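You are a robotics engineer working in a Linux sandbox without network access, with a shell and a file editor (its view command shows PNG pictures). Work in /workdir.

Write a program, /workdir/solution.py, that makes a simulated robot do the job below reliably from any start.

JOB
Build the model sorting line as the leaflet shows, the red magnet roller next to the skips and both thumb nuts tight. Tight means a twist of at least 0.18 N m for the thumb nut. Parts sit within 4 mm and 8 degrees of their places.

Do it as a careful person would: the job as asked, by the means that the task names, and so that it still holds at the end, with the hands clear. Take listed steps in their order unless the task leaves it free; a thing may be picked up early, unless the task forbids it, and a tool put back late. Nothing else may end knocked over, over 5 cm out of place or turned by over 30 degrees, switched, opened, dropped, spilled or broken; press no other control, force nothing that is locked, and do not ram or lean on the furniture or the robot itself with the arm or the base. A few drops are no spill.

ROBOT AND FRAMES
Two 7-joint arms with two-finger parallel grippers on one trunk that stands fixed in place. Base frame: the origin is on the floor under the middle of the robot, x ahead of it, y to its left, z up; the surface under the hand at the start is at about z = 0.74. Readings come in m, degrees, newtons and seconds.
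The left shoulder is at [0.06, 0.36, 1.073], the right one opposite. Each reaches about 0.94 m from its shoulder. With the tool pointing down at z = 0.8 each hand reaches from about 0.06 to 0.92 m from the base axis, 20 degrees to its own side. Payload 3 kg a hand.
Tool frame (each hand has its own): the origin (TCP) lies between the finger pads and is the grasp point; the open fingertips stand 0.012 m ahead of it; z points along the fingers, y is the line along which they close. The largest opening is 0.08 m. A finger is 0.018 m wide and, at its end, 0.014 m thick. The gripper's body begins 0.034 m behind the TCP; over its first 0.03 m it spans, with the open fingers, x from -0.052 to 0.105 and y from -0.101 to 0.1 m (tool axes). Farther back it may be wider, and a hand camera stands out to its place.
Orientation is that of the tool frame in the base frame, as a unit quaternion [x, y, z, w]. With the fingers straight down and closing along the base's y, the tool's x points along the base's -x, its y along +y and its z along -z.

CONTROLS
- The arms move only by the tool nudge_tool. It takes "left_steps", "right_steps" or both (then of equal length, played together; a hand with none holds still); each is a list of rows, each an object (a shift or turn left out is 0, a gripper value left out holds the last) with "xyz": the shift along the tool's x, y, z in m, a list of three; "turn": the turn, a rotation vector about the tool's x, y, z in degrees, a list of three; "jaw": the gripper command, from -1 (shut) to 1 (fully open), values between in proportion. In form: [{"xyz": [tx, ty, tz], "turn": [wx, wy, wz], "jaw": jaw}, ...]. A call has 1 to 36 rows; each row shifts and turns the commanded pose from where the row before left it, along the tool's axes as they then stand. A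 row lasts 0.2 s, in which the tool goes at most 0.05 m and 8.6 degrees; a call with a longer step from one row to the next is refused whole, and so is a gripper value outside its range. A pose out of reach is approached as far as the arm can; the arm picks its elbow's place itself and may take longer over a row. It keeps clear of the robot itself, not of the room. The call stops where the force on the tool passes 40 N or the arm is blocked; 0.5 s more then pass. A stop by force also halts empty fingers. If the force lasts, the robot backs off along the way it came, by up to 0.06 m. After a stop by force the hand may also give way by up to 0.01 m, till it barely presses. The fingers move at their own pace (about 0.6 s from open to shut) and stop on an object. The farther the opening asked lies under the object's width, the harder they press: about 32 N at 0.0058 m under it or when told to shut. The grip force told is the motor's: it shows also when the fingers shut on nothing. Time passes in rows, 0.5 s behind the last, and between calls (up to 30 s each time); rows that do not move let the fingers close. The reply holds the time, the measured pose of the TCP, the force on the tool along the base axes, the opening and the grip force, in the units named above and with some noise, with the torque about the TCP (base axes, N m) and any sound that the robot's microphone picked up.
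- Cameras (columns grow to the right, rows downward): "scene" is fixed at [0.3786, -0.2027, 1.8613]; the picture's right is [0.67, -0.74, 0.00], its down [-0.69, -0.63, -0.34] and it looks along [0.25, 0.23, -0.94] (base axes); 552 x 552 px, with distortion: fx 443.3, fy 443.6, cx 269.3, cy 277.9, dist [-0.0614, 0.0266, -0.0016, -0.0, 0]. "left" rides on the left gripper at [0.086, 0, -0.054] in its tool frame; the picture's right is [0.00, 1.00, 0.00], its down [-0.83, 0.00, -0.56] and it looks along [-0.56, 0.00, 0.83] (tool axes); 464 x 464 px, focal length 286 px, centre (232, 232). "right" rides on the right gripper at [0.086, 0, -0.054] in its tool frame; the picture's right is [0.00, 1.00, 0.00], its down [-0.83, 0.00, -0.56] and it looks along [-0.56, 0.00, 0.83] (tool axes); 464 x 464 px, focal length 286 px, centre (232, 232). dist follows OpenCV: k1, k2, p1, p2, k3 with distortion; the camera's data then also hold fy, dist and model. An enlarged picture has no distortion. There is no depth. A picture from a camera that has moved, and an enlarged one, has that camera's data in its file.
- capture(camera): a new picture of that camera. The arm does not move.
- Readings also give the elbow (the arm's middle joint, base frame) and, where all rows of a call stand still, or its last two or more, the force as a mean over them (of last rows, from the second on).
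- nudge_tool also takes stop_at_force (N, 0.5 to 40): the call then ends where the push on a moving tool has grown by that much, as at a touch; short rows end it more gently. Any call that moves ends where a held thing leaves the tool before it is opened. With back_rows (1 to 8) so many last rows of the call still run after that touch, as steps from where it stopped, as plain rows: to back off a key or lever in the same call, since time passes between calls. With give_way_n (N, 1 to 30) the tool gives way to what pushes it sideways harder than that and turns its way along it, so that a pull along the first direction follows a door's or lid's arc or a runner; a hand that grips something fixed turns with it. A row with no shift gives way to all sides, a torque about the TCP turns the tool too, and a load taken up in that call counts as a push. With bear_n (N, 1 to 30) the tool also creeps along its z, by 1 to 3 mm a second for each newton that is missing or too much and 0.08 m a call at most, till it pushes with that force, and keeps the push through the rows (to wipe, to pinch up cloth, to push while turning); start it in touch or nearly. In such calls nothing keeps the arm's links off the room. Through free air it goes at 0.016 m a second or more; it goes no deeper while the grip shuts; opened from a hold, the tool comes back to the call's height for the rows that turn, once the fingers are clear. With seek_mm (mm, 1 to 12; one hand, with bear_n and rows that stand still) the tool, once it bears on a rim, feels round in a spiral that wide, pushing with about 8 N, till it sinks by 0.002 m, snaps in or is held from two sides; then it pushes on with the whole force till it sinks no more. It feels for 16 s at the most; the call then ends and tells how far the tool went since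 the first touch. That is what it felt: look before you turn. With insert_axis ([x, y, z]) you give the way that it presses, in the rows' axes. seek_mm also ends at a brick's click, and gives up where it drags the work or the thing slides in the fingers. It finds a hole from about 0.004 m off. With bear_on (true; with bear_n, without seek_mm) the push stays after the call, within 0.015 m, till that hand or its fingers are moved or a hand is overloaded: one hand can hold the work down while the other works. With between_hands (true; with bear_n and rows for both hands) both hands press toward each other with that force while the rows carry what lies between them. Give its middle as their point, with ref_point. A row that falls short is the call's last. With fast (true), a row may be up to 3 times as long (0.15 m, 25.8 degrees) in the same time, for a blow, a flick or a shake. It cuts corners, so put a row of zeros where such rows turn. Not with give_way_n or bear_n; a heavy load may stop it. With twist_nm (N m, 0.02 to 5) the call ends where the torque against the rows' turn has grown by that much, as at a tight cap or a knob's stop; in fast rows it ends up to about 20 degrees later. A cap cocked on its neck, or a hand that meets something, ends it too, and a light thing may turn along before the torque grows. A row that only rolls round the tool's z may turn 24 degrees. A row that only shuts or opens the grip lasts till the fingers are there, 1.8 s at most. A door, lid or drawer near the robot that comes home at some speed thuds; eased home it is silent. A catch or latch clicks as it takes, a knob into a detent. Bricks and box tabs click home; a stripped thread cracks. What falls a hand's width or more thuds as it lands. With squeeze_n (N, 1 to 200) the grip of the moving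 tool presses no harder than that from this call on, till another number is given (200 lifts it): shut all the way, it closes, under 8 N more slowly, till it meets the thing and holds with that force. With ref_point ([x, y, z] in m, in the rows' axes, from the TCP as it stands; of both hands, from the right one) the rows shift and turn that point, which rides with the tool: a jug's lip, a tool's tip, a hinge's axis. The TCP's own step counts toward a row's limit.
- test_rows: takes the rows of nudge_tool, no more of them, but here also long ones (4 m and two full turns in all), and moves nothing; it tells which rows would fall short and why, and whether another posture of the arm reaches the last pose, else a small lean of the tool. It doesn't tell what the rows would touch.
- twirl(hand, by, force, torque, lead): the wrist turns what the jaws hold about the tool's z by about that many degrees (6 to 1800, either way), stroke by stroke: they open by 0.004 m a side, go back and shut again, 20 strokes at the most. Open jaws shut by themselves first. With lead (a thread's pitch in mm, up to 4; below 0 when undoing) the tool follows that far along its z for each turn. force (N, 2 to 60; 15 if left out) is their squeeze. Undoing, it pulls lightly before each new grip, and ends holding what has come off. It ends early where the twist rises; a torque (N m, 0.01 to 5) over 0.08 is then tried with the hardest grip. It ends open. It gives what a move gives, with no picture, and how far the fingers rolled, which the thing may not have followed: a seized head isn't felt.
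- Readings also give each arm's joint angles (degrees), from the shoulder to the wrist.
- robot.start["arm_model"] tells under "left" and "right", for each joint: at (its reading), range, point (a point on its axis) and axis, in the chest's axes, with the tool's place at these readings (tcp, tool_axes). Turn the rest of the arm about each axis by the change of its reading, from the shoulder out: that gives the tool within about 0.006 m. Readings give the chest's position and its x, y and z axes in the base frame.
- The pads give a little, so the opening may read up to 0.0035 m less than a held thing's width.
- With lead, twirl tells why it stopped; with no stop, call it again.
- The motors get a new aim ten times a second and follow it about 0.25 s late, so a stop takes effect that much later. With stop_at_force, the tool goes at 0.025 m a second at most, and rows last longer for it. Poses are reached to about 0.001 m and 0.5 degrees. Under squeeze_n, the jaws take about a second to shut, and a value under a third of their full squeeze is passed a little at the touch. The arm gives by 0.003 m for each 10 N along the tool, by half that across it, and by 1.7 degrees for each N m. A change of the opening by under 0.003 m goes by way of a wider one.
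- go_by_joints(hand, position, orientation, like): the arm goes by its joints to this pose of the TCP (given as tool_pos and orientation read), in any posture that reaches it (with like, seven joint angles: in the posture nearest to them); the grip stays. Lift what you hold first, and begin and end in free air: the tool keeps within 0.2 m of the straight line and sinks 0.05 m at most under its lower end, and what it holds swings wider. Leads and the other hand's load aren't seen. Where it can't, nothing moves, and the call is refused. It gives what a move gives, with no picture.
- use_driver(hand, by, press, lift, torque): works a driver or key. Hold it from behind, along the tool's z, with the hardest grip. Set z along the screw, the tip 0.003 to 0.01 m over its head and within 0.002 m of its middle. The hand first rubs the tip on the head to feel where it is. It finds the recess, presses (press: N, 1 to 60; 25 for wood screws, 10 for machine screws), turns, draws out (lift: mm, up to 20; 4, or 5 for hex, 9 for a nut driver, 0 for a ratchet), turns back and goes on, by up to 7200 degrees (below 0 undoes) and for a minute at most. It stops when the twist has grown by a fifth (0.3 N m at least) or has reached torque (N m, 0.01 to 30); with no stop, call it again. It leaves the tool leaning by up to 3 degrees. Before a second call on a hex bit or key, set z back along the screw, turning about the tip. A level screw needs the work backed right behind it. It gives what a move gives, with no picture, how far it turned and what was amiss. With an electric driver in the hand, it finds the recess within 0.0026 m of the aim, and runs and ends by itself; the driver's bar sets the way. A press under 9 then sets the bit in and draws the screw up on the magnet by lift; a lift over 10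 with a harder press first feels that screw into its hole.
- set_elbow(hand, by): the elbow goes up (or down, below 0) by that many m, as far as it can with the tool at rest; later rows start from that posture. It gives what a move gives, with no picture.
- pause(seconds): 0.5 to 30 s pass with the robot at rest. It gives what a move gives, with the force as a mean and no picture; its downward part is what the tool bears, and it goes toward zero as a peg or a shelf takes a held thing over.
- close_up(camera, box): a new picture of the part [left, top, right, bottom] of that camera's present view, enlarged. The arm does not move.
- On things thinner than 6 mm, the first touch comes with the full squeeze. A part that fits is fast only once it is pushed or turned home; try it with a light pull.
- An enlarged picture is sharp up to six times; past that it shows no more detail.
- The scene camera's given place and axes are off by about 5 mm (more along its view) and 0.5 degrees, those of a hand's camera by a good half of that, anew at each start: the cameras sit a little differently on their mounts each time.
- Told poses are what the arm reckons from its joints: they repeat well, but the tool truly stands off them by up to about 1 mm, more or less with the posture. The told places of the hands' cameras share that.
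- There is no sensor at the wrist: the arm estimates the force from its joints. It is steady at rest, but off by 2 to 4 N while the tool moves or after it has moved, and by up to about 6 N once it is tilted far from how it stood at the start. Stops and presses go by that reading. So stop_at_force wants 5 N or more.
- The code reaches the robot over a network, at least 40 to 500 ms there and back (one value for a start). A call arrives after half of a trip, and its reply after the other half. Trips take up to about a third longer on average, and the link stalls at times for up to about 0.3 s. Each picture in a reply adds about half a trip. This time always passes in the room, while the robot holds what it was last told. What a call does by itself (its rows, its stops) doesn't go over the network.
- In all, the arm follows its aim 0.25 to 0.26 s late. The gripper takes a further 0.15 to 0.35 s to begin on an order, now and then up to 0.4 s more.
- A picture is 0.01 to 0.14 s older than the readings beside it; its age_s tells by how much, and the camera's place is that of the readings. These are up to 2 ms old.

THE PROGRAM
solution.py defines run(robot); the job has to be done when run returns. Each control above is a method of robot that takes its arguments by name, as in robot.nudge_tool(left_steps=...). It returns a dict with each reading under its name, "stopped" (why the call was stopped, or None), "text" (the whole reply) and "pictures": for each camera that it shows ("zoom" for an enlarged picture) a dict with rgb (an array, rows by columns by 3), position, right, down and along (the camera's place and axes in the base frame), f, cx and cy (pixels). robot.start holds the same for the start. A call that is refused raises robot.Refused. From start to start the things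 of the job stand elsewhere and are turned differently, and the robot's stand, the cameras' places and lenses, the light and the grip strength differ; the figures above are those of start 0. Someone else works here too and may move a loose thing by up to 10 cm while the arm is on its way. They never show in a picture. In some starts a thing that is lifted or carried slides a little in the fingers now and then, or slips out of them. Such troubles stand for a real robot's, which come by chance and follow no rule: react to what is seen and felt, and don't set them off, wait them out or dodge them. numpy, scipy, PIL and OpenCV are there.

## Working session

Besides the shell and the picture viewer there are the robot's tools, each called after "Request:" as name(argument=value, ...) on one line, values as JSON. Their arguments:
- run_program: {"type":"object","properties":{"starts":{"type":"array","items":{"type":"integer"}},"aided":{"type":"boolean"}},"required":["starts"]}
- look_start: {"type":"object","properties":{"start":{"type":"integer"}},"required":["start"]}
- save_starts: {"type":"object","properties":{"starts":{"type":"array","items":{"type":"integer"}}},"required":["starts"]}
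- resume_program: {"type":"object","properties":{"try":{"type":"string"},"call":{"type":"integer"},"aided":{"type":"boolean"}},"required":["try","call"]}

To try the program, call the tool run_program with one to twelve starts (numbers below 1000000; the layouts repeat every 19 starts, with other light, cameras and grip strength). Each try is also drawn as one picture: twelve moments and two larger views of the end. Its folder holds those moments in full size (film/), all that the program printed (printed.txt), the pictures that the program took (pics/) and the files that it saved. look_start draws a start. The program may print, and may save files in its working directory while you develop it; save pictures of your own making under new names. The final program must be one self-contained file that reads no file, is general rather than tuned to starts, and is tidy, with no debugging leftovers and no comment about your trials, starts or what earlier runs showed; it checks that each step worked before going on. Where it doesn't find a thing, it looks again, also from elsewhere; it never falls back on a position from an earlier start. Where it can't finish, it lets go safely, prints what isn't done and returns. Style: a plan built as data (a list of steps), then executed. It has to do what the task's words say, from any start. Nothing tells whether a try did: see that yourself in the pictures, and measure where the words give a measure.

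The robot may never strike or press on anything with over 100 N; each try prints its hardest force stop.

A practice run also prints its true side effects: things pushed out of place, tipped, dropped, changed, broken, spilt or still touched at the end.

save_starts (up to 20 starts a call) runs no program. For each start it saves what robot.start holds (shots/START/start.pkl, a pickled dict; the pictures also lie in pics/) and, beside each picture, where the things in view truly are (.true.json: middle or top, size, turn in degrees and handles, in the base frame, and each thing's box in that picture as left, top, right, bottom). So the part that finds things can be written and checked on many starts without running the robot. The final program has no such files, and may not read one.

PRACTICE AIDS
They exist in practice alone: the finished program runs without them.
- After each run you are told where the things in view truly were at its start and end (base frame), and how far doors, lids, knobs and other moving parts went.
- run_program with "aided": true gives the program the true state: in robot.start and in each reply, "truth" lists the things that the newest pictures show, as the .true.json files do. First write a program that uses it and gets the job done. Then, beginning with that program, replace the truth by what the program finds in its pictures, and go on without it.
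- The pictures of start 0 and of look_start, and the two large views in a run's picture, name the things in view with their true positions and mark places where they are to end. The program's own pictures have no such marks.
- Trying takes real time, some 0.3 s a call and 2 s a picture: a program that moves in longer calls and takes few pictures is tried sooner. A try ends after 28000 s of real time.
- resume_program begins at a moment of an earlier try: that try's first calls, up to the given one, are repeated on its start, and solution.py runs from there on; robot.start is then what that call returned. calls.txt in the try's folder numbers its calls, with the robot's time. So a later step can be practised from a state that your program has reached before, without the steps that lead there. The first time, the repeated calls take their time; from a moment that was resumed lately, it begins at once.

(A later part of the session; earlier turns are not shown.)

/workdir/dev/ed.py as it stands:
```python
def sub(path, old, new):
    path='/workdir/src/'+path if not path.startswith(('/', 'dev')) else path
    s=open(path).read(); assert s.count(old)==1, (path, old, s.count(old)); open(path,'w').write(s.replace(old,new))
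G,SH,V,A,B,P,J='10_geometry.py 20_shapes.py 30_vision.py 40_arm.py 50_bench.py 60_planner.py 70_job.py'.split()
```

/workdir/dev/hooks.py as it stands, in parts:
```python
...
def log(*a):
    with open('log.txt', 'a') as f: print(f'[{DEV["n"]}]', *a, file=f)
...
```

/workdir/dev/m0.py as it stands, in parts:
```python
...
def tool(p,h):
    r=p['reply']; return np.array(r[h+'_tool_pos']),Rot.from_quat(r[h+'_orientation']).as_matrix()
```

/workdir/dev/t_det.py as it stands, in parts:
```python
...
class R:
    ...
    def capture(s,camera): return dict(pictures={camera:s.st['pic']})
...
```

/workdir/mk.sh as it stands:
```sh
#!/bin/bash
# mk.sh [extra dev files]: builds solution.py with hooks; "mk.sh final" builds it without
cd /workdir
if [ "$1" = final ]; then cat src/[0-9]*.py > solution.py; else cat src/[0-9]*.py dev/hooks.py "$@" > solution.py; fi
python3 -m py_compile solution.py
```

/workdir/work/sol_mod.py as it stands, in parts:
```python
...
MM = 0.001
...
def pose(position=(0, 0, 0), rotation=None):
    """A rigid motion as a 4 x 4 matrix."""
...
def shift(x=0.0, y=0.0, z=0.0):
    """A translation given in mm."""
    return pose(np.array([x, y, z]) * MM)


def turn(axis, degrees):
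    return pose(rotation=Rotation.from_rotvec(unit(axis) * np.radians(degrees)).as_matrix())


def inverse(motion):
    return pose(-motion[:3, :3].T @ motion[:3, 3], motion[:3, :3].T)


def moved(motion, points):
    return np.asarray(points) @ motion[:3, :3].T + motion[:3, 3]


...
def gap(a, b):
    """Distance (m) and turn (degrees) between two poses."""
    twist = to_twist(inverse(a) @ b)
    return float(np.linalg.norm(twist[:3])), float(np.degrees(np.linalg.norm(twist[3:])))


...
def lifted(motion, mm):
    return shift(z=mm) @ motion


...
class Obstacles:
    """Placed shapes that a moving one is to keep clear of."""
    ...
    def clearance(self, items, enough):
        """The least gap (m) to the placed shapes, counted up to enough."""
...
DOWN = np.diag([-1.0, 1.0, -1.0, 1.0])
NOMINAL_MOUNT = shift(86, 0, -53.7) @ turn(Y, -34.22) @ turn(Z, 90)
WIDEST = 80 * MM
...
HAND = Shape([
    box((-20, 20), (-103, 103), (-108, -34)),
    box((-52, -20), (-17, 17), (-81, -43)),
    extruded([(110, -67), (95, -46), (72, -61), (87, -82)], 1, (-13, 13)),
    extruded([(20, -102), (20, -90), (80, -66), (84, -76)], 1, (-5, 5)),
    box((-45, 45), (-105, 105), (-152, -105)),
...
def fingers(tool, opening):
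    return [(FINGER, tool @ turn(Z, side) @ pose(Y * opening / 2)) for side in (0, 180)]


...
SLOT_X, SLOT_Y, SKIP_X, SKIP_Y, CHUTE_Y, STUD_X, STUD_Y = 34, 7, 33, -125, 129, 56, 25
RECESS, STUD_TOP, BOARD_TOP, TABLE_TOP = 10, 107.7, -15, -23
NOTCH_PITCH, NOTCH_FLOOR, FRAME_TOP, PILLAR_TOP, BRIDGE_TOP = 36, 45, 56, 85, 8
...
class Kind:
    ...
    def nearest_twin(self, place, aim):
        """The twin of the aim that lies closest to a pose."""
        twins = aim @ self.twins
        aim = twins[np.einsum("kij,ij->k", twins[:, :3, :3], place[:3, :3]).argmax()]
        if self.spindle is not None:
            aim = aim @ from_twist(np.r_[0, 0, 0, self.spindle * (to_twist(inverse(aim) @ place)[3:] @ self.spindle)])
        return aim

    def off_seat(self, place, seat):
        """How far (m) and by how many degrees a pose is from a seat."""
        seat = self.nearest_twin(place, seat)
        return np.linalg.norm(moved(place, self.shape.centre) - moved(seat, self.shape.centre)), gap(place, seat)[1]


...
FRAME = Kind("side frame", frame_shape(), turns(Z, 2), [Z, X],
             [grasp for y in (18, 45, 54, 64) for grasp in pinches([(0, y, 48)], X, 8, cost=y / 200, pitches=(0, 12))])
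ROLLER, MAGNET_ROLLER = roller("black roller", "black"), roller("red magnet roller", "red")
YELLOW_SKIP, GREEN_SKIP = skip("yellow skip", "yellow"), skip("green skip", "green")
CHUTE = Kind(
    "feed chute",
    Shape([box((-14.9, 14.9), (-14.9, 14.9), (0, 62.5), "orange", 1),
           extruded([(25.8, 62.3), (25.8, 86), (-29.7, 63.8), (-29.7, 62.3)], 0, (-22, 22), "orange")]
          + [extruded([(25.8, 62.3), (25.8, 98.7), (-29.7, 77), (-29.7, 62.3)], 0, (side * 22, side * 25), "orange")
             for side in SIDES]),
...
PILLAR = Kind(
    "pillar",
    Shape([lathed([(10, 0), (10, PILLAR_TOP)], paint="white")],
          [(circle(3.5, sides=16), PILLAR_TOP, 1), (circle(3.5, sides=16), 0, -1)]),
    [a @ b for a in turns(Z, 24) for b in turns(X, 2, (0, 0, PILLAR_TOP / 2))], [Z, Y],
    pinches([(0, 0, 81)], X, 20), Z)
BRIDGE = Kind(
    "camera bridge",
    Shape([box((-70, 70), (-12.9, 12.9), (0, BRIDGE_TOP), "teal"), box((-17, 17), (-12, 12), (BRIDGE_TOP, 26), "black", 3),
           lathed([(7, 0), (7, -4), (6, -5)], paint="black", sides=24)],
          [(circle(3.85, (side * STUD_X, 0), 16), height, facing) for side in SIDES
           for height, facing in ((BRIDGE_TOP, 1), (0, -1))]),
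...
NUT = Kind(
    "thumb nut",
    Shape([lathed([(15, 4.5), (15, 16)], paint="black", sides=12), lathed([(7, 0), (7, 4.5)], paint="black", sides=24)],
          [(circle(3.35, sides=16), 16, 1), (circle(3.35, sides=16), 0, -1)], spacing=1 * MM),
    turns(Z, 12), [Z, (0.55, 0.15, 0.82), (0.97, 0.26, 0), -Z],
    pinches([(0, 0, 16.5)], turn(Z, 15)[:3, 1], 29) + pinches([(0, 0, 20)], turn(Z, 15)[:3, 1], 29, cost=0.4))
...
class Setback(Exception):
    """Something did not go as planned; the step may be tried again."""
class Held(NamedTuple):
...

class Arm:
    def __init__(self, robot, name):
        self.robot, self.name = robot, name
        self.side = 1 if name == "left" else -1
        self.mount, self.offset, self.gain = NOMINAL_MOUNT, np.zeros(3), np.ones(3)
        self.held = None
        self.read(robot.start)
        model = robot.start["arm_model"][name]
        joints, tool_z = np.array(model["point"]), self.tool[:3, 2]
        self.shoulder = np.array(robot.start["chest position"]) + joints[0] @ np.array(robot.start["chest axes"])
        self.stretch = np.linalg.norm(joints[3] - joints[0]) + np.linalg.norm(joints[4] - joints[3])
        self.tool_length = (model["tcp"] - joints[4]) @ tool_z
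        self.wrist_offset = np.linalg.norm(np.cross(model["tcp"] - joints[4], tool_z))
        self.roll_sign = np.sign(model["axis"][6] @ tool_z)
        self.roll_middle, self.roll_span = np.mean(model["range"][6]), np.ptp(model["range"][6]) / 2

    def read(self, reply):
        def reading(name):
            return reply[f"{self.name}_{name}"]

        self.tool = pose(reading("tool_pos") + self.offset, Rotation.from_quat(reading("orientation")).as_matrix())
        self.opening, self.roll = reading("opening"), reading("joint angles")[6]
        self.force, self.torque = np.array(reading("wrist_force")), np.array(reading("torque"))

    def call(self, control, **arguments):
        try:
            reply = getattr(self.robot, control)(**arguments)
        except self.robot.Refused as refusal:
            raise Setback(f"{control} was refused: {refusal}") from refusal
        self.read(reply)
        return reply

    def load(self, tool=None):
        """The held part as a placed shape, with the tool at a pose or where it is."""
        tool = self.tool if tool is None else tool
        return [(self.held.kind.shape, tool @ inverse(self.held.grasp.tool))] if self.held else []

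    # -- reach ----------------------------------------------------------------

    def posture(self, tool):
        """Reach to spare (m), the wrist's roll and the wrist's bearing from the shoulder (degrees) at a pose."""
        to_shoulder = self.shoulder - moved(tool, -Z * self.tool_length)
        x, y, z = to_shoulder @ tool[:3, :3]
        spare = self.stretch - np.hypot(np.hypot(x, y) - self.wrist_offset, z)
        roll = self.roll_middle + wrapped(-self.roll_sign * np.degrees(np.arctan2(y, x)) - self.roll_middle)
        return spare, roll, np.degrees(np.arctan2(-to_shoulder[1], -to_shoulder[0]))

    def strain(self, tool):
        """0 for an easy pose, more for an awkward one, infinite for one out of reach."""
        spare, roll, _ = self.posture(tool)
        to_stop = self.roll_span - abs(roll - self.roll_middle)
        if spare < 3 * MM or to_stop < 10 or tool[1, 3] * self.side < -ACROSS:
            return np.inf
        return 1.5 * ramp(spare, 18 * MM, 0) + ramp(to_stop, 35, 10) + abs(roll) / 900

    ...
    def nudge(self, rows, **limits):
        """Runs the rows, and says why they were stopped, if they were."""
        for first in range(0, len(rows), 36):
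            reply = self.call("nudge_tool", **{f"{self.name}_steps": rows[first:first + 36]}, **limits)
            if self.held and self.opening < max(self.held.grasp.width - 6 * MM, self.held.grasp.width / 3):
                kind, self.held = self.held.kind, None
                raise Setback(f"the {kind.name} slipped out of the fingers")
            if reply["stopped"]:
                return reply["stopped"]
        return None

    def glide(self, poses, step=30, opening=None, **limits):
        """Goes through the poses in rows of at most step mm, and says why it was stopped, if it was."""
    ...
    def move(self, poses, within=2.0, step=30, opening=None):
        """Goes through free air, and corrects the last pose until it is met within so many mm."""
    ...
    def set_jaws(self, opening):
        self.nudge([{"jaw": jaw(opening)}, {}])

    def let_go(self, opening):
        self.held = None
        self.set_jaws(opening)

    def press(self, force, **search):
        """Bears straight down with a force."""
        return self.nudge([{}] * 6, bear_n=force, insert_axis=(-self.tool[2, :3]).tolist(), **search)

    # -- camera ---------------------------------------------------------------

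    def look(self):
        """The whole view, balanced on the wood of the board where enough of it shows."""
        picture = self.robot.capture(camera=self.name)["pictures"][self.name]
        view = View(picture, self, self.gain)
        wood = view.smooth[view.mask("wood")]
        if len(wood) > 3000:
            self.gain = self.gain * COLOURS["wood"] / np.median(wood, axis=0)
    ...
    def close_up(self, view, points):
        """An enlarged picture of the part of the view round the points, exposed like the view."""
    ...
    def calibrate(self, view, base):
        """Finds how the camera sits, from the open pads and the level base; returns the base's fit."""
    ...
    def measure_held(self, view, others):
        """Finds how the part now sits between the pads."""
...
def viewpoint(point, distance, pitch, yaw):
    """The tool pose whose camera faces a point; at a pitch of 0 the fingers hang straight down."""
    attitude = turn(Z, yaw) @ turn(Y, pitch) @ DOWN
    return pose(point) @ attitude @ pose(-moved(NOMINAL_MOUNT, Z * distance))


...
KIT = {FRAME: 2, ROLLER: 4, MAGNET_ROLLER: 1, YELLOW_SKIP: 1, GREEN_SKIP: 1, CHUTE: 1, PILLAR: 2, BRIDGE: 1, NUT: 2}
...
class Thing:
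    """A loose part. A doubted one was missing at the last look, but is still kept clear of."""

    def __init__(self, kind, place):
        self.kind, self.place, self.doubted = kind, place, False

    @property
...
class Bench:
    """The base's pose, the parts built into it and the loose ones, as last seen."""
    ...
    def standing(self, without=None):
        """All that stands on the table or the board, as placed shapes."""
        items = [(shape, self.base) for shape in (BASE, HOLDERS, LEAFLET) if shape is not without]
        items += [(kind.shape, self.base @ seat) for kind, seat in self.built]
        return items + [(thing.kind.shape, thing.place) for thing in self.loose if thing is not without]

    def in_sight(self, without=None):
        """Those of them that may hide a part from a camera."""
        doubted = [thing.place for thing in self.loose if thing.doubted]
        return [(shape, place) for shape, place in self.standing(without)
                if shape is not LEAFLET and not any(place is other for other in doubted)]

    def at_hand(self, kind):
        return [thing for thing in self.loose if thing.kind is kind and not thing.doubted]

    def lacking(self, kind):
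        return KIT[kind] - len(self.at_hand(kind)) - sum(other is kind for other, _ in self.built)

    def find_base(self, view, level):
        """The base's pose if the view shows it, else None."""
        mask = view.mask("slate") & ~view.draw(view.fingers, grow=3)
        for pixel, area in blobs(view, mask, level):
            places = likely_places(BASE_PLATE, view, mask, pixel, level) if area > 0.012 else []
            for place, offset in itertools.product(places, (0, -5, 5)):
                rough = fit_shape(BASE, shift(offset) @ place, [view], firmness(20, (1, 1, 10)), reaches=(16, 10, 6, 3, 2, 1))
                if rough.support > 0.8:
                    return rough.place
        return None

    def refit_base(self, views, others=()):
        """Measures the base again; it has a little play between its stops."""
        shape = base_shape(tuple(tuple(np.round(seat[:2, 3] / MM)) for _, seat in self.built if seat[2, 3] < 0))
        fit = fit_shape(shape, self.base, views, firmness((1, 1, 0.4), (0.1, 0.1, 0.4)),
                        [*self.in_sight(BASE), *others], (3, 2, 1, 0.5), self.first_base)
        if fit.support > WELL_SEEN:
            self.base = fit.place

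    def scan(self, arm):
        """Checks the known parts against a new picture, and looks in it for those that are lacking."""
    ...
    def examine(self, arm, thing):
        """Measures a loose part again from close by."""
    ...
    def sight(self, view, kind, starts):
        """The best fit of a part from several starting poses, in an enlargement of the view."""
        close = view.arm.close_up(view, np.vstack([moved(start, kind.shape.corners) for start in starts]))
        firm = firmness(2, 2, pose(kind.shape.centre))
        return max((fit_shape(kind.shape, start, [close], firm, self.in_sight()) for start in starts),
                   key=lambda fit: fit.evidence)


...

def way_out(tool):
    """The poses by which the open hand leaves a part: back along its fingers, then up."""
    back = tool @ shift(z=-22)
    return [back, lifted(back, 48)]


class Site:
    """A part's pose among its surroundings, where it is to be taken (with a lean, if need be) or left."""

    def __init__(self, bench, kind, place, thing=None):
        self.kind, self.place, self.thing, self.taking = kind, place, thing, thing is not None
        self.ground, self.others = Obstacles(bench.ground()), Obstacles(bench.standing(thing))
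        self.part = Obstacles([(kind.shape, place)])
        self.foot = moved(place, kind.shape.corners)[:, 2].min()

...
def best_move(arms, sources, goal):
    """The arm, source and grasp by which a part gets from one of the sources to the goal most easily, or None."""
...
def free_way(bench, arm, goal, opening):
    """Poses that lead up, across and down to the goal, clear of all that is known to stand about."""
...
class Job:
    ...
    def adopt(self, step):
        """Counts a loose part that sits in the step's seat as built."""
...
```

Request:
resume_program(try="runs/019_start7", call=199)

```text
start 7: the program ran to its end; ended at 635 s after 150 calls; force stops 0; side effects: none; picture: runs/020_start7/film.png
truly, at the start (base frame, m): side frame middle [0.722, 0.325, 0.779], turned -90.0 degrees; pillar middle [0.765, -0.26, 0.79], turned -90.0 degrees; green skip middle [0.68, -0.185, 0.768], turned -90.0 degrees; side frame middle [0.778, 0.325, 0.779], turned -90.0 degrees; pillar middle [0.765, -0.32, 0.79], turned -90.0 degrees; yellow skip middle [0.665, -0.261, 0.768], turned 46.0 degrees; roller middle [0.625, 0.405, 0.762], turned -90.0 degrees; roller middle [0.625, 0.325, 0.762], turned -90.0 degrees; roller middle [0.625, 0.285, 0.762], turned -90.0 degrees; roller middle [0.625, 0.245, 0.762], turned -90.0 degrees; magnet roller middle [0.625, 0.365, 0.762], turned -90.0 degrees; feed chute middle [0.729, -0.091, 0.798], turned -31.0 degrees; camera bridge middle [0.802, -0.409, 0.755], turned -112.0 degrees; thumb nut middle [0.517, -0.161, 0.756], turned 97.0 degrees; thumb nut middle [0.514, -0.281, 0.756], turned -87.0 degrees; sorting line base middle [0.6, 0.033, 0.809], turned -90.0 degrees
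truly, at the end (base frame, m): side frame middle [0.722, 0.325, 0.779], turned -90.0 degrees; pillar middle [0.544, 0.058, 0.806], turned -73.0 degrees; green skip middle [0.566, -0.092, 0.774], turned -91.0 degrees; side frame middle [0.778, 0.325, 0.779], turned -90.0 degrees; pillar middle [0.657, 0.057, 0.806], turned -82.0 degrees; yellow skip middle [0.632, -0.093, 0.774], turned 90.0 degrees; roller middle [0.625, 0.405, 0.762], turned -90.0 degrees; roller middle [0.625, 0.325, 0.762], turned -90.0 degrees; roller middle [0.625, 0.285, 0.762], turned -90.0 degrees; roller middle [0.625, 0.245, 0.762], turned -90.0 degrees; magnet roller middle [0.625, 0.365, 0.762], turned -90.0 degrees; feed chute middle [0.601, 0.16, 0.804], turned -90.0 degrees; camera bridge middle [0.6, 0.058, 0.859], turned -91.0 degrees; thumb nut middle [0.656, 0.057, 0.865], turned -146.0 degrees; sorting line board middle [0.66, 0.04, 0.753], turned -90.0 degrees; sorting line base middle [0.6, 0.033, 0.809], turned -90.0 degrees
```

```bash
cd /workdir; cut -c1-520 runs/020_start7/log.txt; cat runs/020_start7/printed.txt | tail -5
```

```text
[1] ['stopped', 'text', 'time_s', 'left_tool_pos', 'left_orientation', 'left_wrist_force', 'left_mean force', 'left_torque', 'left_opening', 'left_grip_force', 'left_joint angles', 'left_elbow', 'right_tool_pos', 'right_orientation', 'right_wrist_force', 'right_mean force', 'right_torque', 'right_opening', 'right_grip_force', 'right_joint angles', 'right_elbow', 'chest position', 'chest axes', 'pictures']
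[11] open (np.float64(0.003), np.float64(0.011))
[17] shut (np.float64(0.062), np.float64(0.034)) 0.25292095019909766
[23] fwd 1 (np.float64(0.108), np.float64(0.069)) 0.58 [-0.2 -1.3 -0.1] 0.0274
[29] fwd 2 (np.float64(0.232), np.float64(0.077)) 1.89 [ 2.6  0.1 -1.4] 0.0274
[35] fwd 3 (np.float64(0.108), np.float64(0.108)) 2.72 [ 1.   0.7 -1.6] 0.0274
[41] fwd 4 (np.float64(0.172), np.float64(0.085)) 3.81 [ 1.   0.5 -1.5] 0.0274
[47] fwd 5 (np.float64(0.072), np.float64(0.109)) 4.5 [-0.1 -3.3  0.5] 0.0274
[53] fwd 6 (np.float64(0.09), np.float64(0.16)) 5.47 [ 1.6  0.6 -2.3] 0.0274
[59] fwd 7 (np.float64(0.244), np.float64(0.125)) 6.89 [ 0.3 -0.2 -1.4] 0.0274
[65] fwd 8 (np.float64(0.148), np.float64(0.075)) 7.7 [-0.7 -0.1 -1.5] 0.0274
[71] fwd 9 (np.float64(0.05), np.float64(0.057)) 8.64 [ 1.  -0.2 -0.8] 0.0274
[77] fwd 10 (np.float64(0.034), np.float64(0.095)) 9.48 [ 0.  -0.6 -2.4] 0.0274
[83] fwd 11 (np.float64(0.062), np.float64(0.097)) 10.51 [ 0.  -1.7 -1.6] 0.0274
[89] fwd 12 (np.float64(0.074), np.float64(0.105)) 11.92 [ 1.4  0.  -1.7] 0.0274
[95] fwd 13 (np.float64(0.132), np.float64(0.097)) 12.62 [ 0.9 -0.1 -0.5] 0.0274
[101] fwd 14 (np.float64(0.108), np.float64(0.09)) 13.56 [ 0.7 -0.5 -0.3] 0.0274
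[107] fwd 19 (np.float64(0.198), np.float64(0.146)) 18.56 [ 1.1 -0.1 -0.3] 0.0274
[113] fwd 24 (np.float64(0.156), np.float64(0.099)) 23.51 [ 2.  -1.3 -0.8] 0.0274
[119] fwd 29 (np.float64(0.01), np.float64(0.07)) 28.57 [ 1.5 -0.7 -1.5] 0.0281
[125] fwd 34 (np.float64(0.054), np.float64(0.079)) 33.38 [-0.7 -1.5 -1.5] 0.0286
[131] fwd 39 (np.float64(0.044), np.float64(0.09)) 38.89 [-0.4 -2.2 -0.4] 0.0291
[137] fwd 44 (np.float64(0.216), np.float64(0.065)) 43.7 [ 1.2 -0.8 -1. ] 0.0292
[143] fwd 49 (np.float64(0.044), np.float64(0.057)) 48.89 [ 2.2  0.  -0.2] 0.0291
[149] fwd 54 (np.float64(-0.084), np.float64(0.088)) 54.0 [ 3.1  0.4 -0.8] 0.0287
[150] END cpu 2 real 911
```

```bash
cd /workdir && cat > dev/r_x.py <<'EOF'
def dev_run(robot):
    job = Job(robot); arm = job.arms[0]
    def truth(tag):
        r = job.arms[0].robot.capture(camera='right')
        log(tag, [t for t in r['truth'] if 'nut' in str(t.get('name')) or 'board' in str(t.get('name')) or 'bridge' in str(t.get('name'))])
    truth('start')
    for tq in (0.3, 0.4, 0.5, 0.7, 1.0):
        r = arm.call('twirl', hand='right', by=120, lead=1, torque=tq); log(tq, arm.tool[:3, 3] * 1e3, arm.roll); truth(tq)
EOF
./mk.sh dev/r_x.py
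```

```text
(no output)
```

Request:
resume_program(try="runs/019_start7", call=199, aided=true)

```text
start 7: the program ran to its end; ended at 554 s after 11 calls; force stops 0; side effects: none; picture: runs/021_start7/film.png
truly, at the start (base frame, m): side frame middle [0.722, 0.325, 0.779], turned -90.0 degrees; pillar middle [0.765, -0.26, 0.79], turned -90.0 degrees; green skip middle [0.68, -0.185, 0.768], turned -90.0 degrees; side frame middle [0.778, 0.325, 0.779], turned -90.0 degrees; pillar middle [0.765, -0.32, 0.79], turned -90.0 degrees; yellow skip middle [0.665, -0.261, 0.768], turned 46.0 degrees; roller middle [0.625, 0.405, 0.762], turned -90.0 degrees; roller middle [0.625, 0.325, 0.762], turned -90.0 degrees; roller middle [0.625, 0.285, 0.762], turned -90.0 degrees; roller middle [0.625, 0.245, 0.762], turned -90.0 degrees; magnet roller middle [0.625, 0.365, 0.762], turned -90.0 degrees; feed chute middle [0.729, -0.091, 0.798], turned -31.0 degrees; camera bridge middle [0.802, -0.409, 0.755], turned -112.0 degrees; thumb nut middle [0.517, -0.161, 0.756], turned 97.0 degrees; thumb nut middle [0.514, -0.281, 0.756], turned -87.0 degrees; sorting line base middle [0.6, 0.033, 0.809], turned -90.0 degrees
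truly, at the end (base frame, m): side frame middle [0.722, 0.325, 0.779], turned -90.0 degrees; pillar middle [0.544, 0.059, 0.806], turned -73.0 degrees; green skip middle [0.567, -0.092, 0.774], turned -90.0 degrees; side frame middle [0.778, 0.325, 0.779], turned -90.0 degrees; pillar middle [0.656, 0.058, 0.806], turned -82.0 degrees; yellow skip middle [0.632, -0.092, 0.774], turned 90.0 degrees; roller middle [0.625, 0.405, 0.762], turned -90.0 degrees; roller middle [0.625, 0.325, 0.762], turned -90.0 degrees; roller middle [0.625, 0.285, 0.762], turned -90.0 degrees; roller middle [0.625, 0.245, 0.762], turned -90.0 degrees; magnet roller middle [0.625, 0.365, 0.762], turned -90.0 degrees; feed chute middle [0.6, 0.16, 0.804], turned -90.0 degrees; camera bridge middle [0.599, 0.058, 0.859], turned -91.0 degrees; thumb nut middle [0.656, 0.058, 0.865], turned -123.0 degrees; sorting line board middle [0.66, 0.04, 0.753], turned -90.0 degrees; sorting line base middle [0.6, 0.033, 0.809], turned -90.0 degrees
```

```bash
cd /workdir; cut -c1-720 runs/021_start7/log.txt; cat runs/021_start7/printed.txt | tail -5
```

```text
[1] start [{'name': 'camera bridge', 'centre': [0.599, 0.058, 0.859], 'size': [0.026, 0.14, 0.031], 'yaw': -91.0, 'tilt': 0, 'foot_top_z': [0.844, 0.875]}, {'name': 'thumb nut', 'centre': [0.517, -0.161, 0.756], 'size': [0.03, 0.03, 0.016], 'yaw': 97.0, 'tilt': 0, 'foot_top_z': [0.748, 0.764]}, {'name': 'thumb nut', 'centre': [0.656, 0.058, 0.865], 'size': [0.03, 0.03, 0.016], 'yaw': -119.0, 'tilt': 0, 'foot_top_z': [0.857, 0.873]}, {'name': 'sorting line board', 'centre': [0.66, 0.04, 0.753], 'size': [0.8, 0.3, 0.026], 'yaw': -90.0, 'tilt': 0, 'foot_top_z': [0.74, 0.766]}]
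[2]   reply twirl {'hand': 'right', 'by': 120, 'lead': 1, 'torque': 0.3} | the twist at the wrist rose to the torque asked for | fingers rolled: 111.0 strokes: 4 stopped: the twist at the wrist rose to the torque asked for
[2] 0.3 [656.3  57.5 875.5] 1.9
[3] 0.3 [{'name': 'camera bridge', 'centre': [0.6, 0.058, 0.859], 'size': [0.026, 0.14, 0.031], 'yaw': -91.0, 'tilt': 0, 'foot_top_z': [0.844, 0.875]}, {'name': 'thumb nut', 'centre': [0.517, -0.161, 0.756], 'size': [0.03, 0.03, 0.016], 'yaw': 97.0, 'tilt': 0, 'foot_top_z': [0.748, 0.764]}, {'name': 'thumb nut', 'centre': [0.656, 0.058, 0.865], 'size': [0.03, 0.03, 0.016], 'yaw': -121.0, 'tilt': 0, 'foot_top_z': [0.857, 0.873]}, {'name': 'sorting line board', 'centre': [0.66, 0.04, 0.753], 'size': [0.8, 0.3, 0.026], 'yaw': -90.0, 'tilt': 0, 'foot_top_z': [0.74, 0.766]}]
[4]   reply twirl {'hand': 'right', 'by': 120, 'lead': 1, 'torque': 0.4} | None | fingers rolled: 120.0 strokes: 3
[4] 0.4 [656.2  57.6 876. ] 2.0
[5] 0.4 [{'name': 'camera bridge', 'centre': [0.6, 0.058, 0.859], 'size': [0.026, 0.14, 0.031], 'yaw': -91.0, 'tilt': 0, 'foot_top_z': [0.844, 0.875]}, {'name': 'thumb nut', 'centre': [0.517, -0.161, 0.756], 'size': [0.03, 0.03, 0.016], 'yaw': 97.0, 'tilt': 0, 'foot_top_z': [0.748, 0.764]}, {'name': 'thumb nut', 'centre': [0.656, 0.058, 0.865], 'size': [0.03, 0.03, 0.016], 'yaw': -122.0, 'tilt': 0, 'foot_top_z': [0.857, 0.873]}, {'name': 'sorting line board', 'centre': [0.66, 0.04, 0.753], 'size': [0.8, 0.3, 0.026], 'yaw': -90.0, 'tilt': 0, 'foot_top_z': [0.74, 0.766]}]
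[6]   reply twirl {'hand': 'right', 'by': 120, 'lead': 1, 'torque': 0.5} | None | fingers rolled: 120.0 strokes: 3
[6] 0.5 [656.2  58.  875.3] 1.5
[7] 0.5 [{'name': 'camera bridge', 'centre': [0.599, 0.058, 0.859], 'size': [0.026, 0.14, 0.031], 'yaw': -91.0, 'tilt': 0, 'foot_top_z': [0.844, 0.875]}, {'name': 'thumb nut', 'centre': [0.517, -0.161, 0.756], 'size': [0.03, 0.03, 0.016], 'yaw': 97.0, 'tilt': 0, 'foot_top_z': [0.748, 0.764]}, {'name': 'thumb nut', 'centre': [0.656, 0.058, 0.865], 'size': [0.03, 0.03, 0.016], 'yaw': -122.0, 'tilt': 0, 'foot_top_z': [0.857, 0.873]}, {'name': 'sorting line board', 'centre': [0.66, 0.04, 0.753], 'size': [0.8, 0.3, 0.026], 'yaw': -90.0, 'tilt': 0, 'foot_top_z': [0.74, 0.766]}]
[8]   reply twirl {'hand': 'right', 'by': 120, 'lead': 1, 'torque': 0.7} | None | fingers rolled: 120.0 strokes: 3
[8] 0.7 [656.6  57.6 876. ] 1.7
[9] 0.7 [{'name': 'camera bridge', 'centre': [0.6, 0.058, 0.859], 'size': [0.026, 0.14, 0.031], 'yaw': -91.0, 'tilt': 0, 'foot_top_z': [0.844, 0.875]}, {'name': 'thumb nut', 'centre': [0.517, -0.161, 0.756], 'size': [0.03, 0.03, 0.016], 'yaw': 97.0, 'tilt': 0, 'foot_top_z': [0.748, 0.764]}, {'name': 'thumb nut', 'centre': [0.656, 0.057, 0.865], 'size': [0.03, 0.03, 0.016], 'yaw': -123.0, 'tilt': 0, 'foot_top_z': [0.857, 0.873]}, {'name': 'sorting line board', 'centre': [0.66, 0.04, 0.753], 'size': [0.8, 0.3, 0.026], 'yaw': -90.0, 'tilt': 0, 'foot_top_z': [0.74, 0.766]}]
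[10]   reply twirl {'hand': 'right', 'by': 120, 'lead': 1, 'torque': 1.0} | None | fingers rolled: 120.0 strokes: 3
[10] 1.0 [656.8  58.4 875.4] 1.5
[11] 1.0 [{'name': 'camera bridge', 'centre': [0.599, 0.058, 0.859], 'size': [0.026, 0.14, 0.031], 'yaw': -91.0, 'tilt': 0, 'foot_top_z': [0.844, 0.875]}, {'name': 'thumb nut', 'centre': [0.517, -0.161, 0.756], 'size': [0.03, 0.03, 0.016], 'yaw': 97.0, 'tilt': 0, 'foot_top_z': [0.748, 0.764]}, {'name': 'thumb nut', 'centre': [0.656, 0.058, 0.865], 'size': [0.03, 0.03, 0.016], 'yaw': -123.0, 'tilt': 0, 'foot_top_z': [0.857, 0.873]}, {'name': 'sorting line board', 'centre': [0.66, 0.04, 0.753], 'size': [0.8, 0.3, 0.026], 'yaw': -90.0, 'tilt': 0, 'foot_top_z': [0.74, 0.766]}]
[11] END cpu 1 real 217
```

```bash
cd /workdir && cat > src/70_job.py <<'EOF'
# ---------------------------------------------------------------------------
# The job
# ---------------------------------------------------------------------------

class Step(NamedTuple):
    action: str  # a method of Job
    kind: Kind
    where: str
    seat: np.ndarray  # the pose that the part is to have in the base's frame
    depth: float  # how far (mm) it goes down from where it meets its holder


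NOTCH_SEAT = NOTCH_FLOOR - RECESS + 2.8
NUT_SEAT, THREAD, PITCH = PILLAR_TOP + BRIDGE_TOP, 6.2, 1.0
TIGHT, CHECKED = 0.3, 0.22  # N m, the twist that a nut is given and the one that it has to bear afterward
ENDS = (("far", 1), ("near", -1))
PLAN = [
    *(Step("fit", FRAME, f"in the {end} slot", shift(side * SLOT_X, SLOT_Y, -RECESS), RECESS) for end, side in ENDS),
    *(Step("fit", kind, f"in notch {k + 1} from the skips", shift(0, SLOT_Y + (k - 2) * NOTCH_PITCH, NOTCH_SEAT),
           FRAME_TOP - NOTCH_FLOOR) for k, kind in enumerate([MAGNET_ROLLER] + 4 * [ROLLER])),
    Step("fit", YELLOW_SKIP, "in the far pocket", shift(SKIP_X, SKIP_Y, -RECESS), RECESS),
    Step("fit", GREEN_SKIP, "in the near pocket", shift(-SKIP_X, SKIP_Y, -RECESS), RECESS),
    Step("fit", CHUTE, "in the square pocket", shift(0, CHUTE_Y, -RECESS), RECESS),
    *(Step("fit", PILLAR, f"over the {end} stud", shift(side * STUD_X, STUD_Y, 0), STUD_TOP) for end, side in ENDS),
    Step("fit", BRIDGE, "on the pillars", shift(0, STUD_Y, PILLAR_TOP), STUD_TOP - PILLAR_TOP),
    *(Step("fit", NUT, f"on the {end} stud", shift(side * STUD_X, STUD_Y, NUT_SEAT + THREAD),
           STUD_TOP - NUT_SEAT - THREAD) for end, side in ENDS),
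    *(Step("tighten", NUT, f"on the {end} stud", shift(side * STUD_X, STUD_Y, NUT_SEAT), THREAD) for end, side in ENDS),
]

FIRST_LOOKS = [(0.63, 0.0), (0.55, 0.0), (0.63, 0.15), (0.63, -0.15), (0.5, 0.25), (0.5, -0.25)]
SURVEY_SPOTS = [(70, 290), (40, -270), (150, -340), (140, -90), (-100, -300), (20, -450), (140, 130), (-130, 0),
                (-100, 300), (20, 480), (0, 0), (230, -300), (-250, -200), (-250, 200)]
SURVEY_ANGLES = [(12, 0), (8, 70), (8, -70), (-12, 0)]
TRIES = 8


class Job:
    def __init__(self, robot):
        self.arms = [Arm(robot, "right"), Arm(robot, "left")]
        self.bench, self.level = Bench(), 0.748

    def arm_for(self, point):
        return self.arms[int(point[1] > self.bench.base[1, 3] + 0.05)]

    def holder(self):
        return next((arm for arm in self.arms if arm.held), None)

    # -- getting about --------------------------------------------------------

    def travel(self, arm, goal, opening=None, within=4):
        for other in self.arms:
            if other is not arm:
                self.park(other)
        arm.move(free_way(self.bench, arm, goal, max(arm.opening, opening or 0)), within, opening=opening)

    def park(self, arm):
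        rest = pose((0.42, arm.side * 0.53, self.level + 0.26)) @ DOWN
        if gap(arm.tool, rest)[0] > 0.03:
            arm.move(free_way(self.bench, arm, rest, arm.opening), within=10, step=35)

    def face(self, arm, point, distance, pitch, yaw):
        """Points an open hand's camera at a point, more aslant if it is far off; says if that could be done."""
        for slant in (0, 12, 24, 36):
            tool = viewpoint(point, distance, pitch - slant, yaw)
            crowded = self.bench.base is not None and Obstacles(self.bench.standing()).clearance(
                [(HAND, tool), *fingers(tool, WIDEST)], 25 * MM) < 25 * MM
            if arm.strain(tool) < 1 and not crowded:
                self.travel(arm, tool, WIDEST, within=10)
                return True
        return False

    # -- finding things -------------------------------------------------------

    def get_bearings(self):
        """Finds the base with each camera, calibrates the camera on it, and makes the arms agree on it."""
        for arm in self.arms:
            base = self.sight_base(arm)
            if self.bench.base is None:
                self.bench.base = self.bench.first_base = base
                self.level = moved(base, Z * BOARD_TOP * MM)[2]
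            else:
                arm.offset = self.bench.base[:3, 3] - base[:3, 3]
                arm.call("pause", seconds=0.5)

    def sight_base(self, arm):
        for spot in ([] if self.bench.base is None else [self.bench.base[:2, 3]]) + FIRST_LOOKS:
            for _ in range(2):
                if not self.face(arm, (*spot, self.level), 0.31, 8, 0):
                    break
                arm.mount, view = NOMINAL_MOUNT, arm.look()
                rough = self.bench.find_base(view, self.level)
                if rough is None:
                    break
                if np.linalg.norm(rough[:2, 3] - spot) < 0.075:
                    fit = arm.calibrate(view, rough)
                    if fit.support > 0.83:
                        return fit.place
                spot = rough[:2, 3]
        raise Setback("the base was not found")

    def survey(self, kinds, rounds=len(SURVEY_ANGLES)):
        """Looks from one spot after another, first where a part was last, until none of the kinds is lacking."""
        bench = self.bench
        for pitch, yaw in SURVEY_ANGLES[:rounds]:
            last = [thing.middle for thing in bench.loose if thing.doubted and thing.kind in kinds]
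            for point in last + [moved(bench.base, np.array([x, y, 0]) * MM) for x, y in SURVEY_SPOTS]:
                if not any(bench.lacking(kind) for kind in kinds):
                    return
                arm = self.arm_for(point)
                if self.face(arm, np.r_[point[:2], self.level + 0.015], 0.3, pitch, yaw):
                    bench.scan(arm)

    def look_closer(self, thing):
        arm = self.arm_for(thing.middle)
        if any(self.face(arm, thing.middle, distance, 0, 0) for distance in (0.2, 0.26)):
            self.bench.examine(arm, thing)

    # -- taking ---------------------------------------------------------------

    def choose(self, step):
        """The arm, loose part and grasp that serve a step best."""
        bench = self.bench
        sources = [Site(bench, thing.kind, thing.place, thing) for thing in bench.at_hand(step.kind)]
        best = best_move(self.arms, sources, Site(bench, step.kind, bench.base @ step.seat))
        if best is None:
            for source in sources:
                self.look_closer(source.thing)
            raise Setback(f"no {step.kind.name} can be taken")
        arm, source, grasp = best
        return arm, source.thing, grasp

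    def take(self, arm, thing, grasp):
        bench, kind = self.bench, thing.kind
        for looks in range(4):
            stance = Site(bench, kind, thing.place, thing).stance(arm, grasp)
            if stance is None:
                raise Setback(f"there is no room to take the {kind.name}")
            distance, angle = gap(arm.tool, way_out(stance.tool)[1])
            if looks and distance < 12 * MM and angle < 12:
                break
            self.travel(arm, way_out(stance.tool)[1], stance.opening)
            bench.examine(arm, thing)
        else:
            raise Setback(f"the {kind.name} is seen in a new place at each look")
        arm.grip(stance.tool, stance.opening, grasp.width)
        bench.loose.remove(thing)
        arm.held = Held(kind, grasp)
        arm.glide([lifted(arm.tool, mm) for mm in (3, 7, 12, 20, 35, 50)])
        arm.measure_held(arm.look(), bench.in_sight())

    # -- setting in -----------------------------------------------------------

    def seating(self, arm, step, swing=180):
        kind, grasp = arm.held
        stance = Site(self.bench, kind, self.bench.base @ step.seat).stance(arm, grasp, swing=swing)
        if stance is None:
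            raise Setback(f"the {kind.name} sits wrong in the fingers")
        return stance

    def aim(self, arm, step):
        """Brings the part over its holder, measures both in one view, and returns the stance that seats it."""
        bench = self.bench
        self.travel(arm, lifted(self.seating(arm, step).tool, step.depth + 22))
        view = arm.look()
        arm.measure_held(view, bench.in_sight())
        holder = moved(bench.base @ lifted(step.seat, step.depth), step.kind.shape.corners * (1, 1, 0))
        bench.refit_base([view, arm.close_up(view, holder)], arm.load())
        return self.seating(arm, step, swing=20)

    def lower(self, arm, step, stance):
        """Lowers the part into its holder, feeling for the way in where it is blocked."""
        def above_seat():
            (_, place), = arm.load()
            return (place[2, 3] - self.bench.base[2, 3] - step.seat[2, 3]) / MM

        def target(height):
            """The seating pose at a height, shifted so that the part's foot is right in spite of the wrist's lag."""
            lag = (arm.tool[:3, :3] - stance.tool[:3, :3]) @ moved(inverse(stance.tool), stance.place[:3, 3])
            return pose(-lag * (1, 1, 0) / 2) @ lifted(stance.tool, height)

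        arm.move([lifted(stance.tool, step.depth + 9)], step=10)
        arm.move([target(step.depth + 3)], within=1, step=3)
        for height, pace in ((step.depth - 7, 2), (6, 5), (-1.5, 2)):
            if above_seat() < height + 1 or (height > 0 and step.depth < 15):
                continue
            blocked = arm.glide([target(height)], step=pace, stop_at_force=8)
            for search in ({}, {"seek_mm": 3}):
                if blocked and above_seat() > max(height, 0) + 2.2:
                    arm.press(8, **search)
            if above_seat() > max(height, 0) + 2.2:
                arm.glide([lifted(arm.tool, step.depth + 12 - above_seat())], step=5)
                raise Setback(f"the {step.kind.name} does not go in")

    def confirm(self, arm, step, place):
        """Checks by eye that the part stays in its seat with the hand clear."""
        bench, kind = self.bench, step.kind
        seat = bench.base @ step.seat
        fit = bench.sight(arm.look(), kind, [kind.nearest_twin(place, seat), place, lifted(place, 4)])
        bench.loose.append(Thing(kind, fit.place, doubted=fit.support < 0.5))
        if not bench.adopt(kind, step.seat):
            raise Setback(f"the {kind.name} is not seen {step.where}")

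    # -- the plan's actions ---------------------------------------------------

    def fit(self, step):
        bench = self.bench
        if self.holder() is None:
            self.survey([step.kind])
            if bench.adopt(step.kind, step.seat):
                return
            self.take(*self.choose(step))
        arm = self.holder()
        stance = self.aim(arm, step)
        self.lower(arm, step, stance)
        (_, place), = arm.load()
        arm.let_go(stance.opening)
        self.confirm(arm, step, place)

    def tighten(self, step):
        """Runs a nut down its stud, and checks that it ends on the bridge and bears the twist."""
        def height():
            seat = bench.base @ step.seat
            fit = bench.sight(arm.look(), NUT, [lifted(seat, mm) @ turn(Z, yaw) for mm in (0, THREAD) for yaw in (0, 15)])
            if fit.support < 0.5:
                raise Setback(f"the {NUT.name} is not seen {step.where}")
            return float(np.clip((fit.place[2, 3] - seat[2, 3]) / MM, 0, THREAD))

        def grip_at(mm):
            tools = lifted(bench.base @ step.seat, mm) @ NUT.twins @ grasp.tool
            return min(tools, key=lambda tool: abs(arm.posture(tool)[1]))

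        bench, grasp = self.bench, min(NUT.grasps, key=lambda grasp: grasp.cost)
        opening = grasp.width + 11 * MM
        bench.built = [(kind, seat) for kind, seat in bench.built if kind is not NUT or gap(seat, step.seat)[0] > 0.02]
        arm = self.arms[0]
        self.travel(arm, way_out(grip_at(THREAD))[1], opening)
        view = arm.look()
        bench.refit_base([view])
        above = height()
        arm.grip(grip_at(above), opening, grasp.width)
        tight = arm.screw(above + 1.5, PITCH, TIGHT, CHECKED)
        arm.let_go(opening)
        if height() > 2 or not tight:
            raise Setback(f"the {NUT.name} {step.where} is not tight")
        bench.built.append((NUT, step.seat))

    def do(self, step):
        for _ in range(TRIES):
            try:
                return getattr(self, step.action)(step)
            except Setback as setback:
                print(setback)
                self.recover()
        raise Setback("gave up")

    def recover(self):
        for arm in self.arms:
            if arm.lost:
                self.bench.loose.append(Thing(*arm.lost, doubted=True))
                arm.lost = None


def run(robot):
    job = Job(robot)
    job.get_bearings()
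    job.survey(KIT, rounds=1)
    for step in PLAN:
        job.do(step)
    for arm in job.arms:
        job.park(arm)
EOF
cd dev && python3 - <<'EOF'
from ed import *
sub(B,'''    def __init__(self, kind, place):
        self.kind, self.place, self.doubted = kind, place, False
''','''    def __init__(self, kind, place, doubted=False):
        self.kind, self.place, self.doubted = kind, place, doubted
''')
sub(B,'''    def find_base(self, view, level):''','''    def adopt(self, kind, seat):
        """Counts a loose part that sits in the seat as built; says whether there was one."""
        for thing in self.at_hand(kind):
            distance, angle = kind.off_seat(thing.place, self.base @ seat)
            if distance < 3 * MM and angle < 6:
                self.loose.remove(thing)
                self.built.append((kind, seat))
                return True
        return False

    def find_base(self, view, level):''')
sub(A,'''        self.held = None
        self.read(robot.start)''','''        self.held, self.lost = None, None
        self.read(robot.start)''')
sub(A,'''                kind, self.held = self.held.kind, None
                raise Setback(f"the {kind.name} slipped out of the fingers")
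''','''                raise self.loss("slipped out of the fingers")
''')
sub(A,'''    # -- reach ----''','''    def loss(self, how):
        """Notes where the held part was last, and returns the setback of having lost it."""
        (_, place), = self.load()
        self.held, self.lost = None, (self.held.kind, place)
        return Setback(f"the {self.lost[0].name} {how}")

    # -- reach ----''')
sub(A,'''    def let_go(self, opening):
        self.held = None
        self.set_jaws(opening)
''','''    def grip(self, tool, opening, width):
        """Comes down to a pose from above it, and shuts the fingers on something so wide."""
        back, high = way_out(tool)
        self.move([high, back], within=3, opening=opening)
        self.move([tool @ shift(z=-17)], within=1.2)
        if self.glide([tool], step=4, stop_at_force=9):
            self.glide([back, high])
            raise Setback("the fingers met something on their way down")
        self.set_jaws(0)
        if not -4.5 * MM < self.opening - width < 2.5 * MM or self.opening < MM:
            self.let_go(opening)
            raise Setback("the fingers did not close on the part")

    def let_go(self, opening):
        """Opens the fingers and draws them clear."""
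        self.held = None
        self.set_jaws(opening)
        back, high = way_out(self.tool)
        self.glide([back], step=8)
        self.move([high], within=5)
''')
sub(A,'''    # -- camera ----''','''    def screw(self, travel, pitch, torque, test):
        """Turns the gripped nut down by at most travel (mm), and says whether it then bears the test twist."""
        self.nudge([{"turn": [0, 0, 15]}] * 4 + [{}], bear_n=4, twist_nm=torque)
        angle = 360 * travel / pitch
        while angle > 30:
            reply = self.call("twirl", hand=self.name, by=min(angle, 1800), lead=pitch, torque=torque)
            angle -= max(reply["fingers rolled"], 90)
            if reply["stopped"]:
                break
        self.nudge([{"turn": [0, 0, -15]}] * 2 + [{}])
        self.set_jaws(0)
        return "torque" in (self.nudge([{"turn": [0, 0, 1]}] * 25, twist_nm=test) or "")

    # -- camera ----''')
s=open('/workdir/src/'+P).read()
i=s.index('def way_out'); j=s.index('class Site'); w=s[i:j]; open('/workdir/src/'+P,'w').write(s[:i]+s[j:])
sub(A,'class Arm:\n', w+'class Arm:\n')
EOF
cd .. && ./mk.sh
```

```text
(no output)
```

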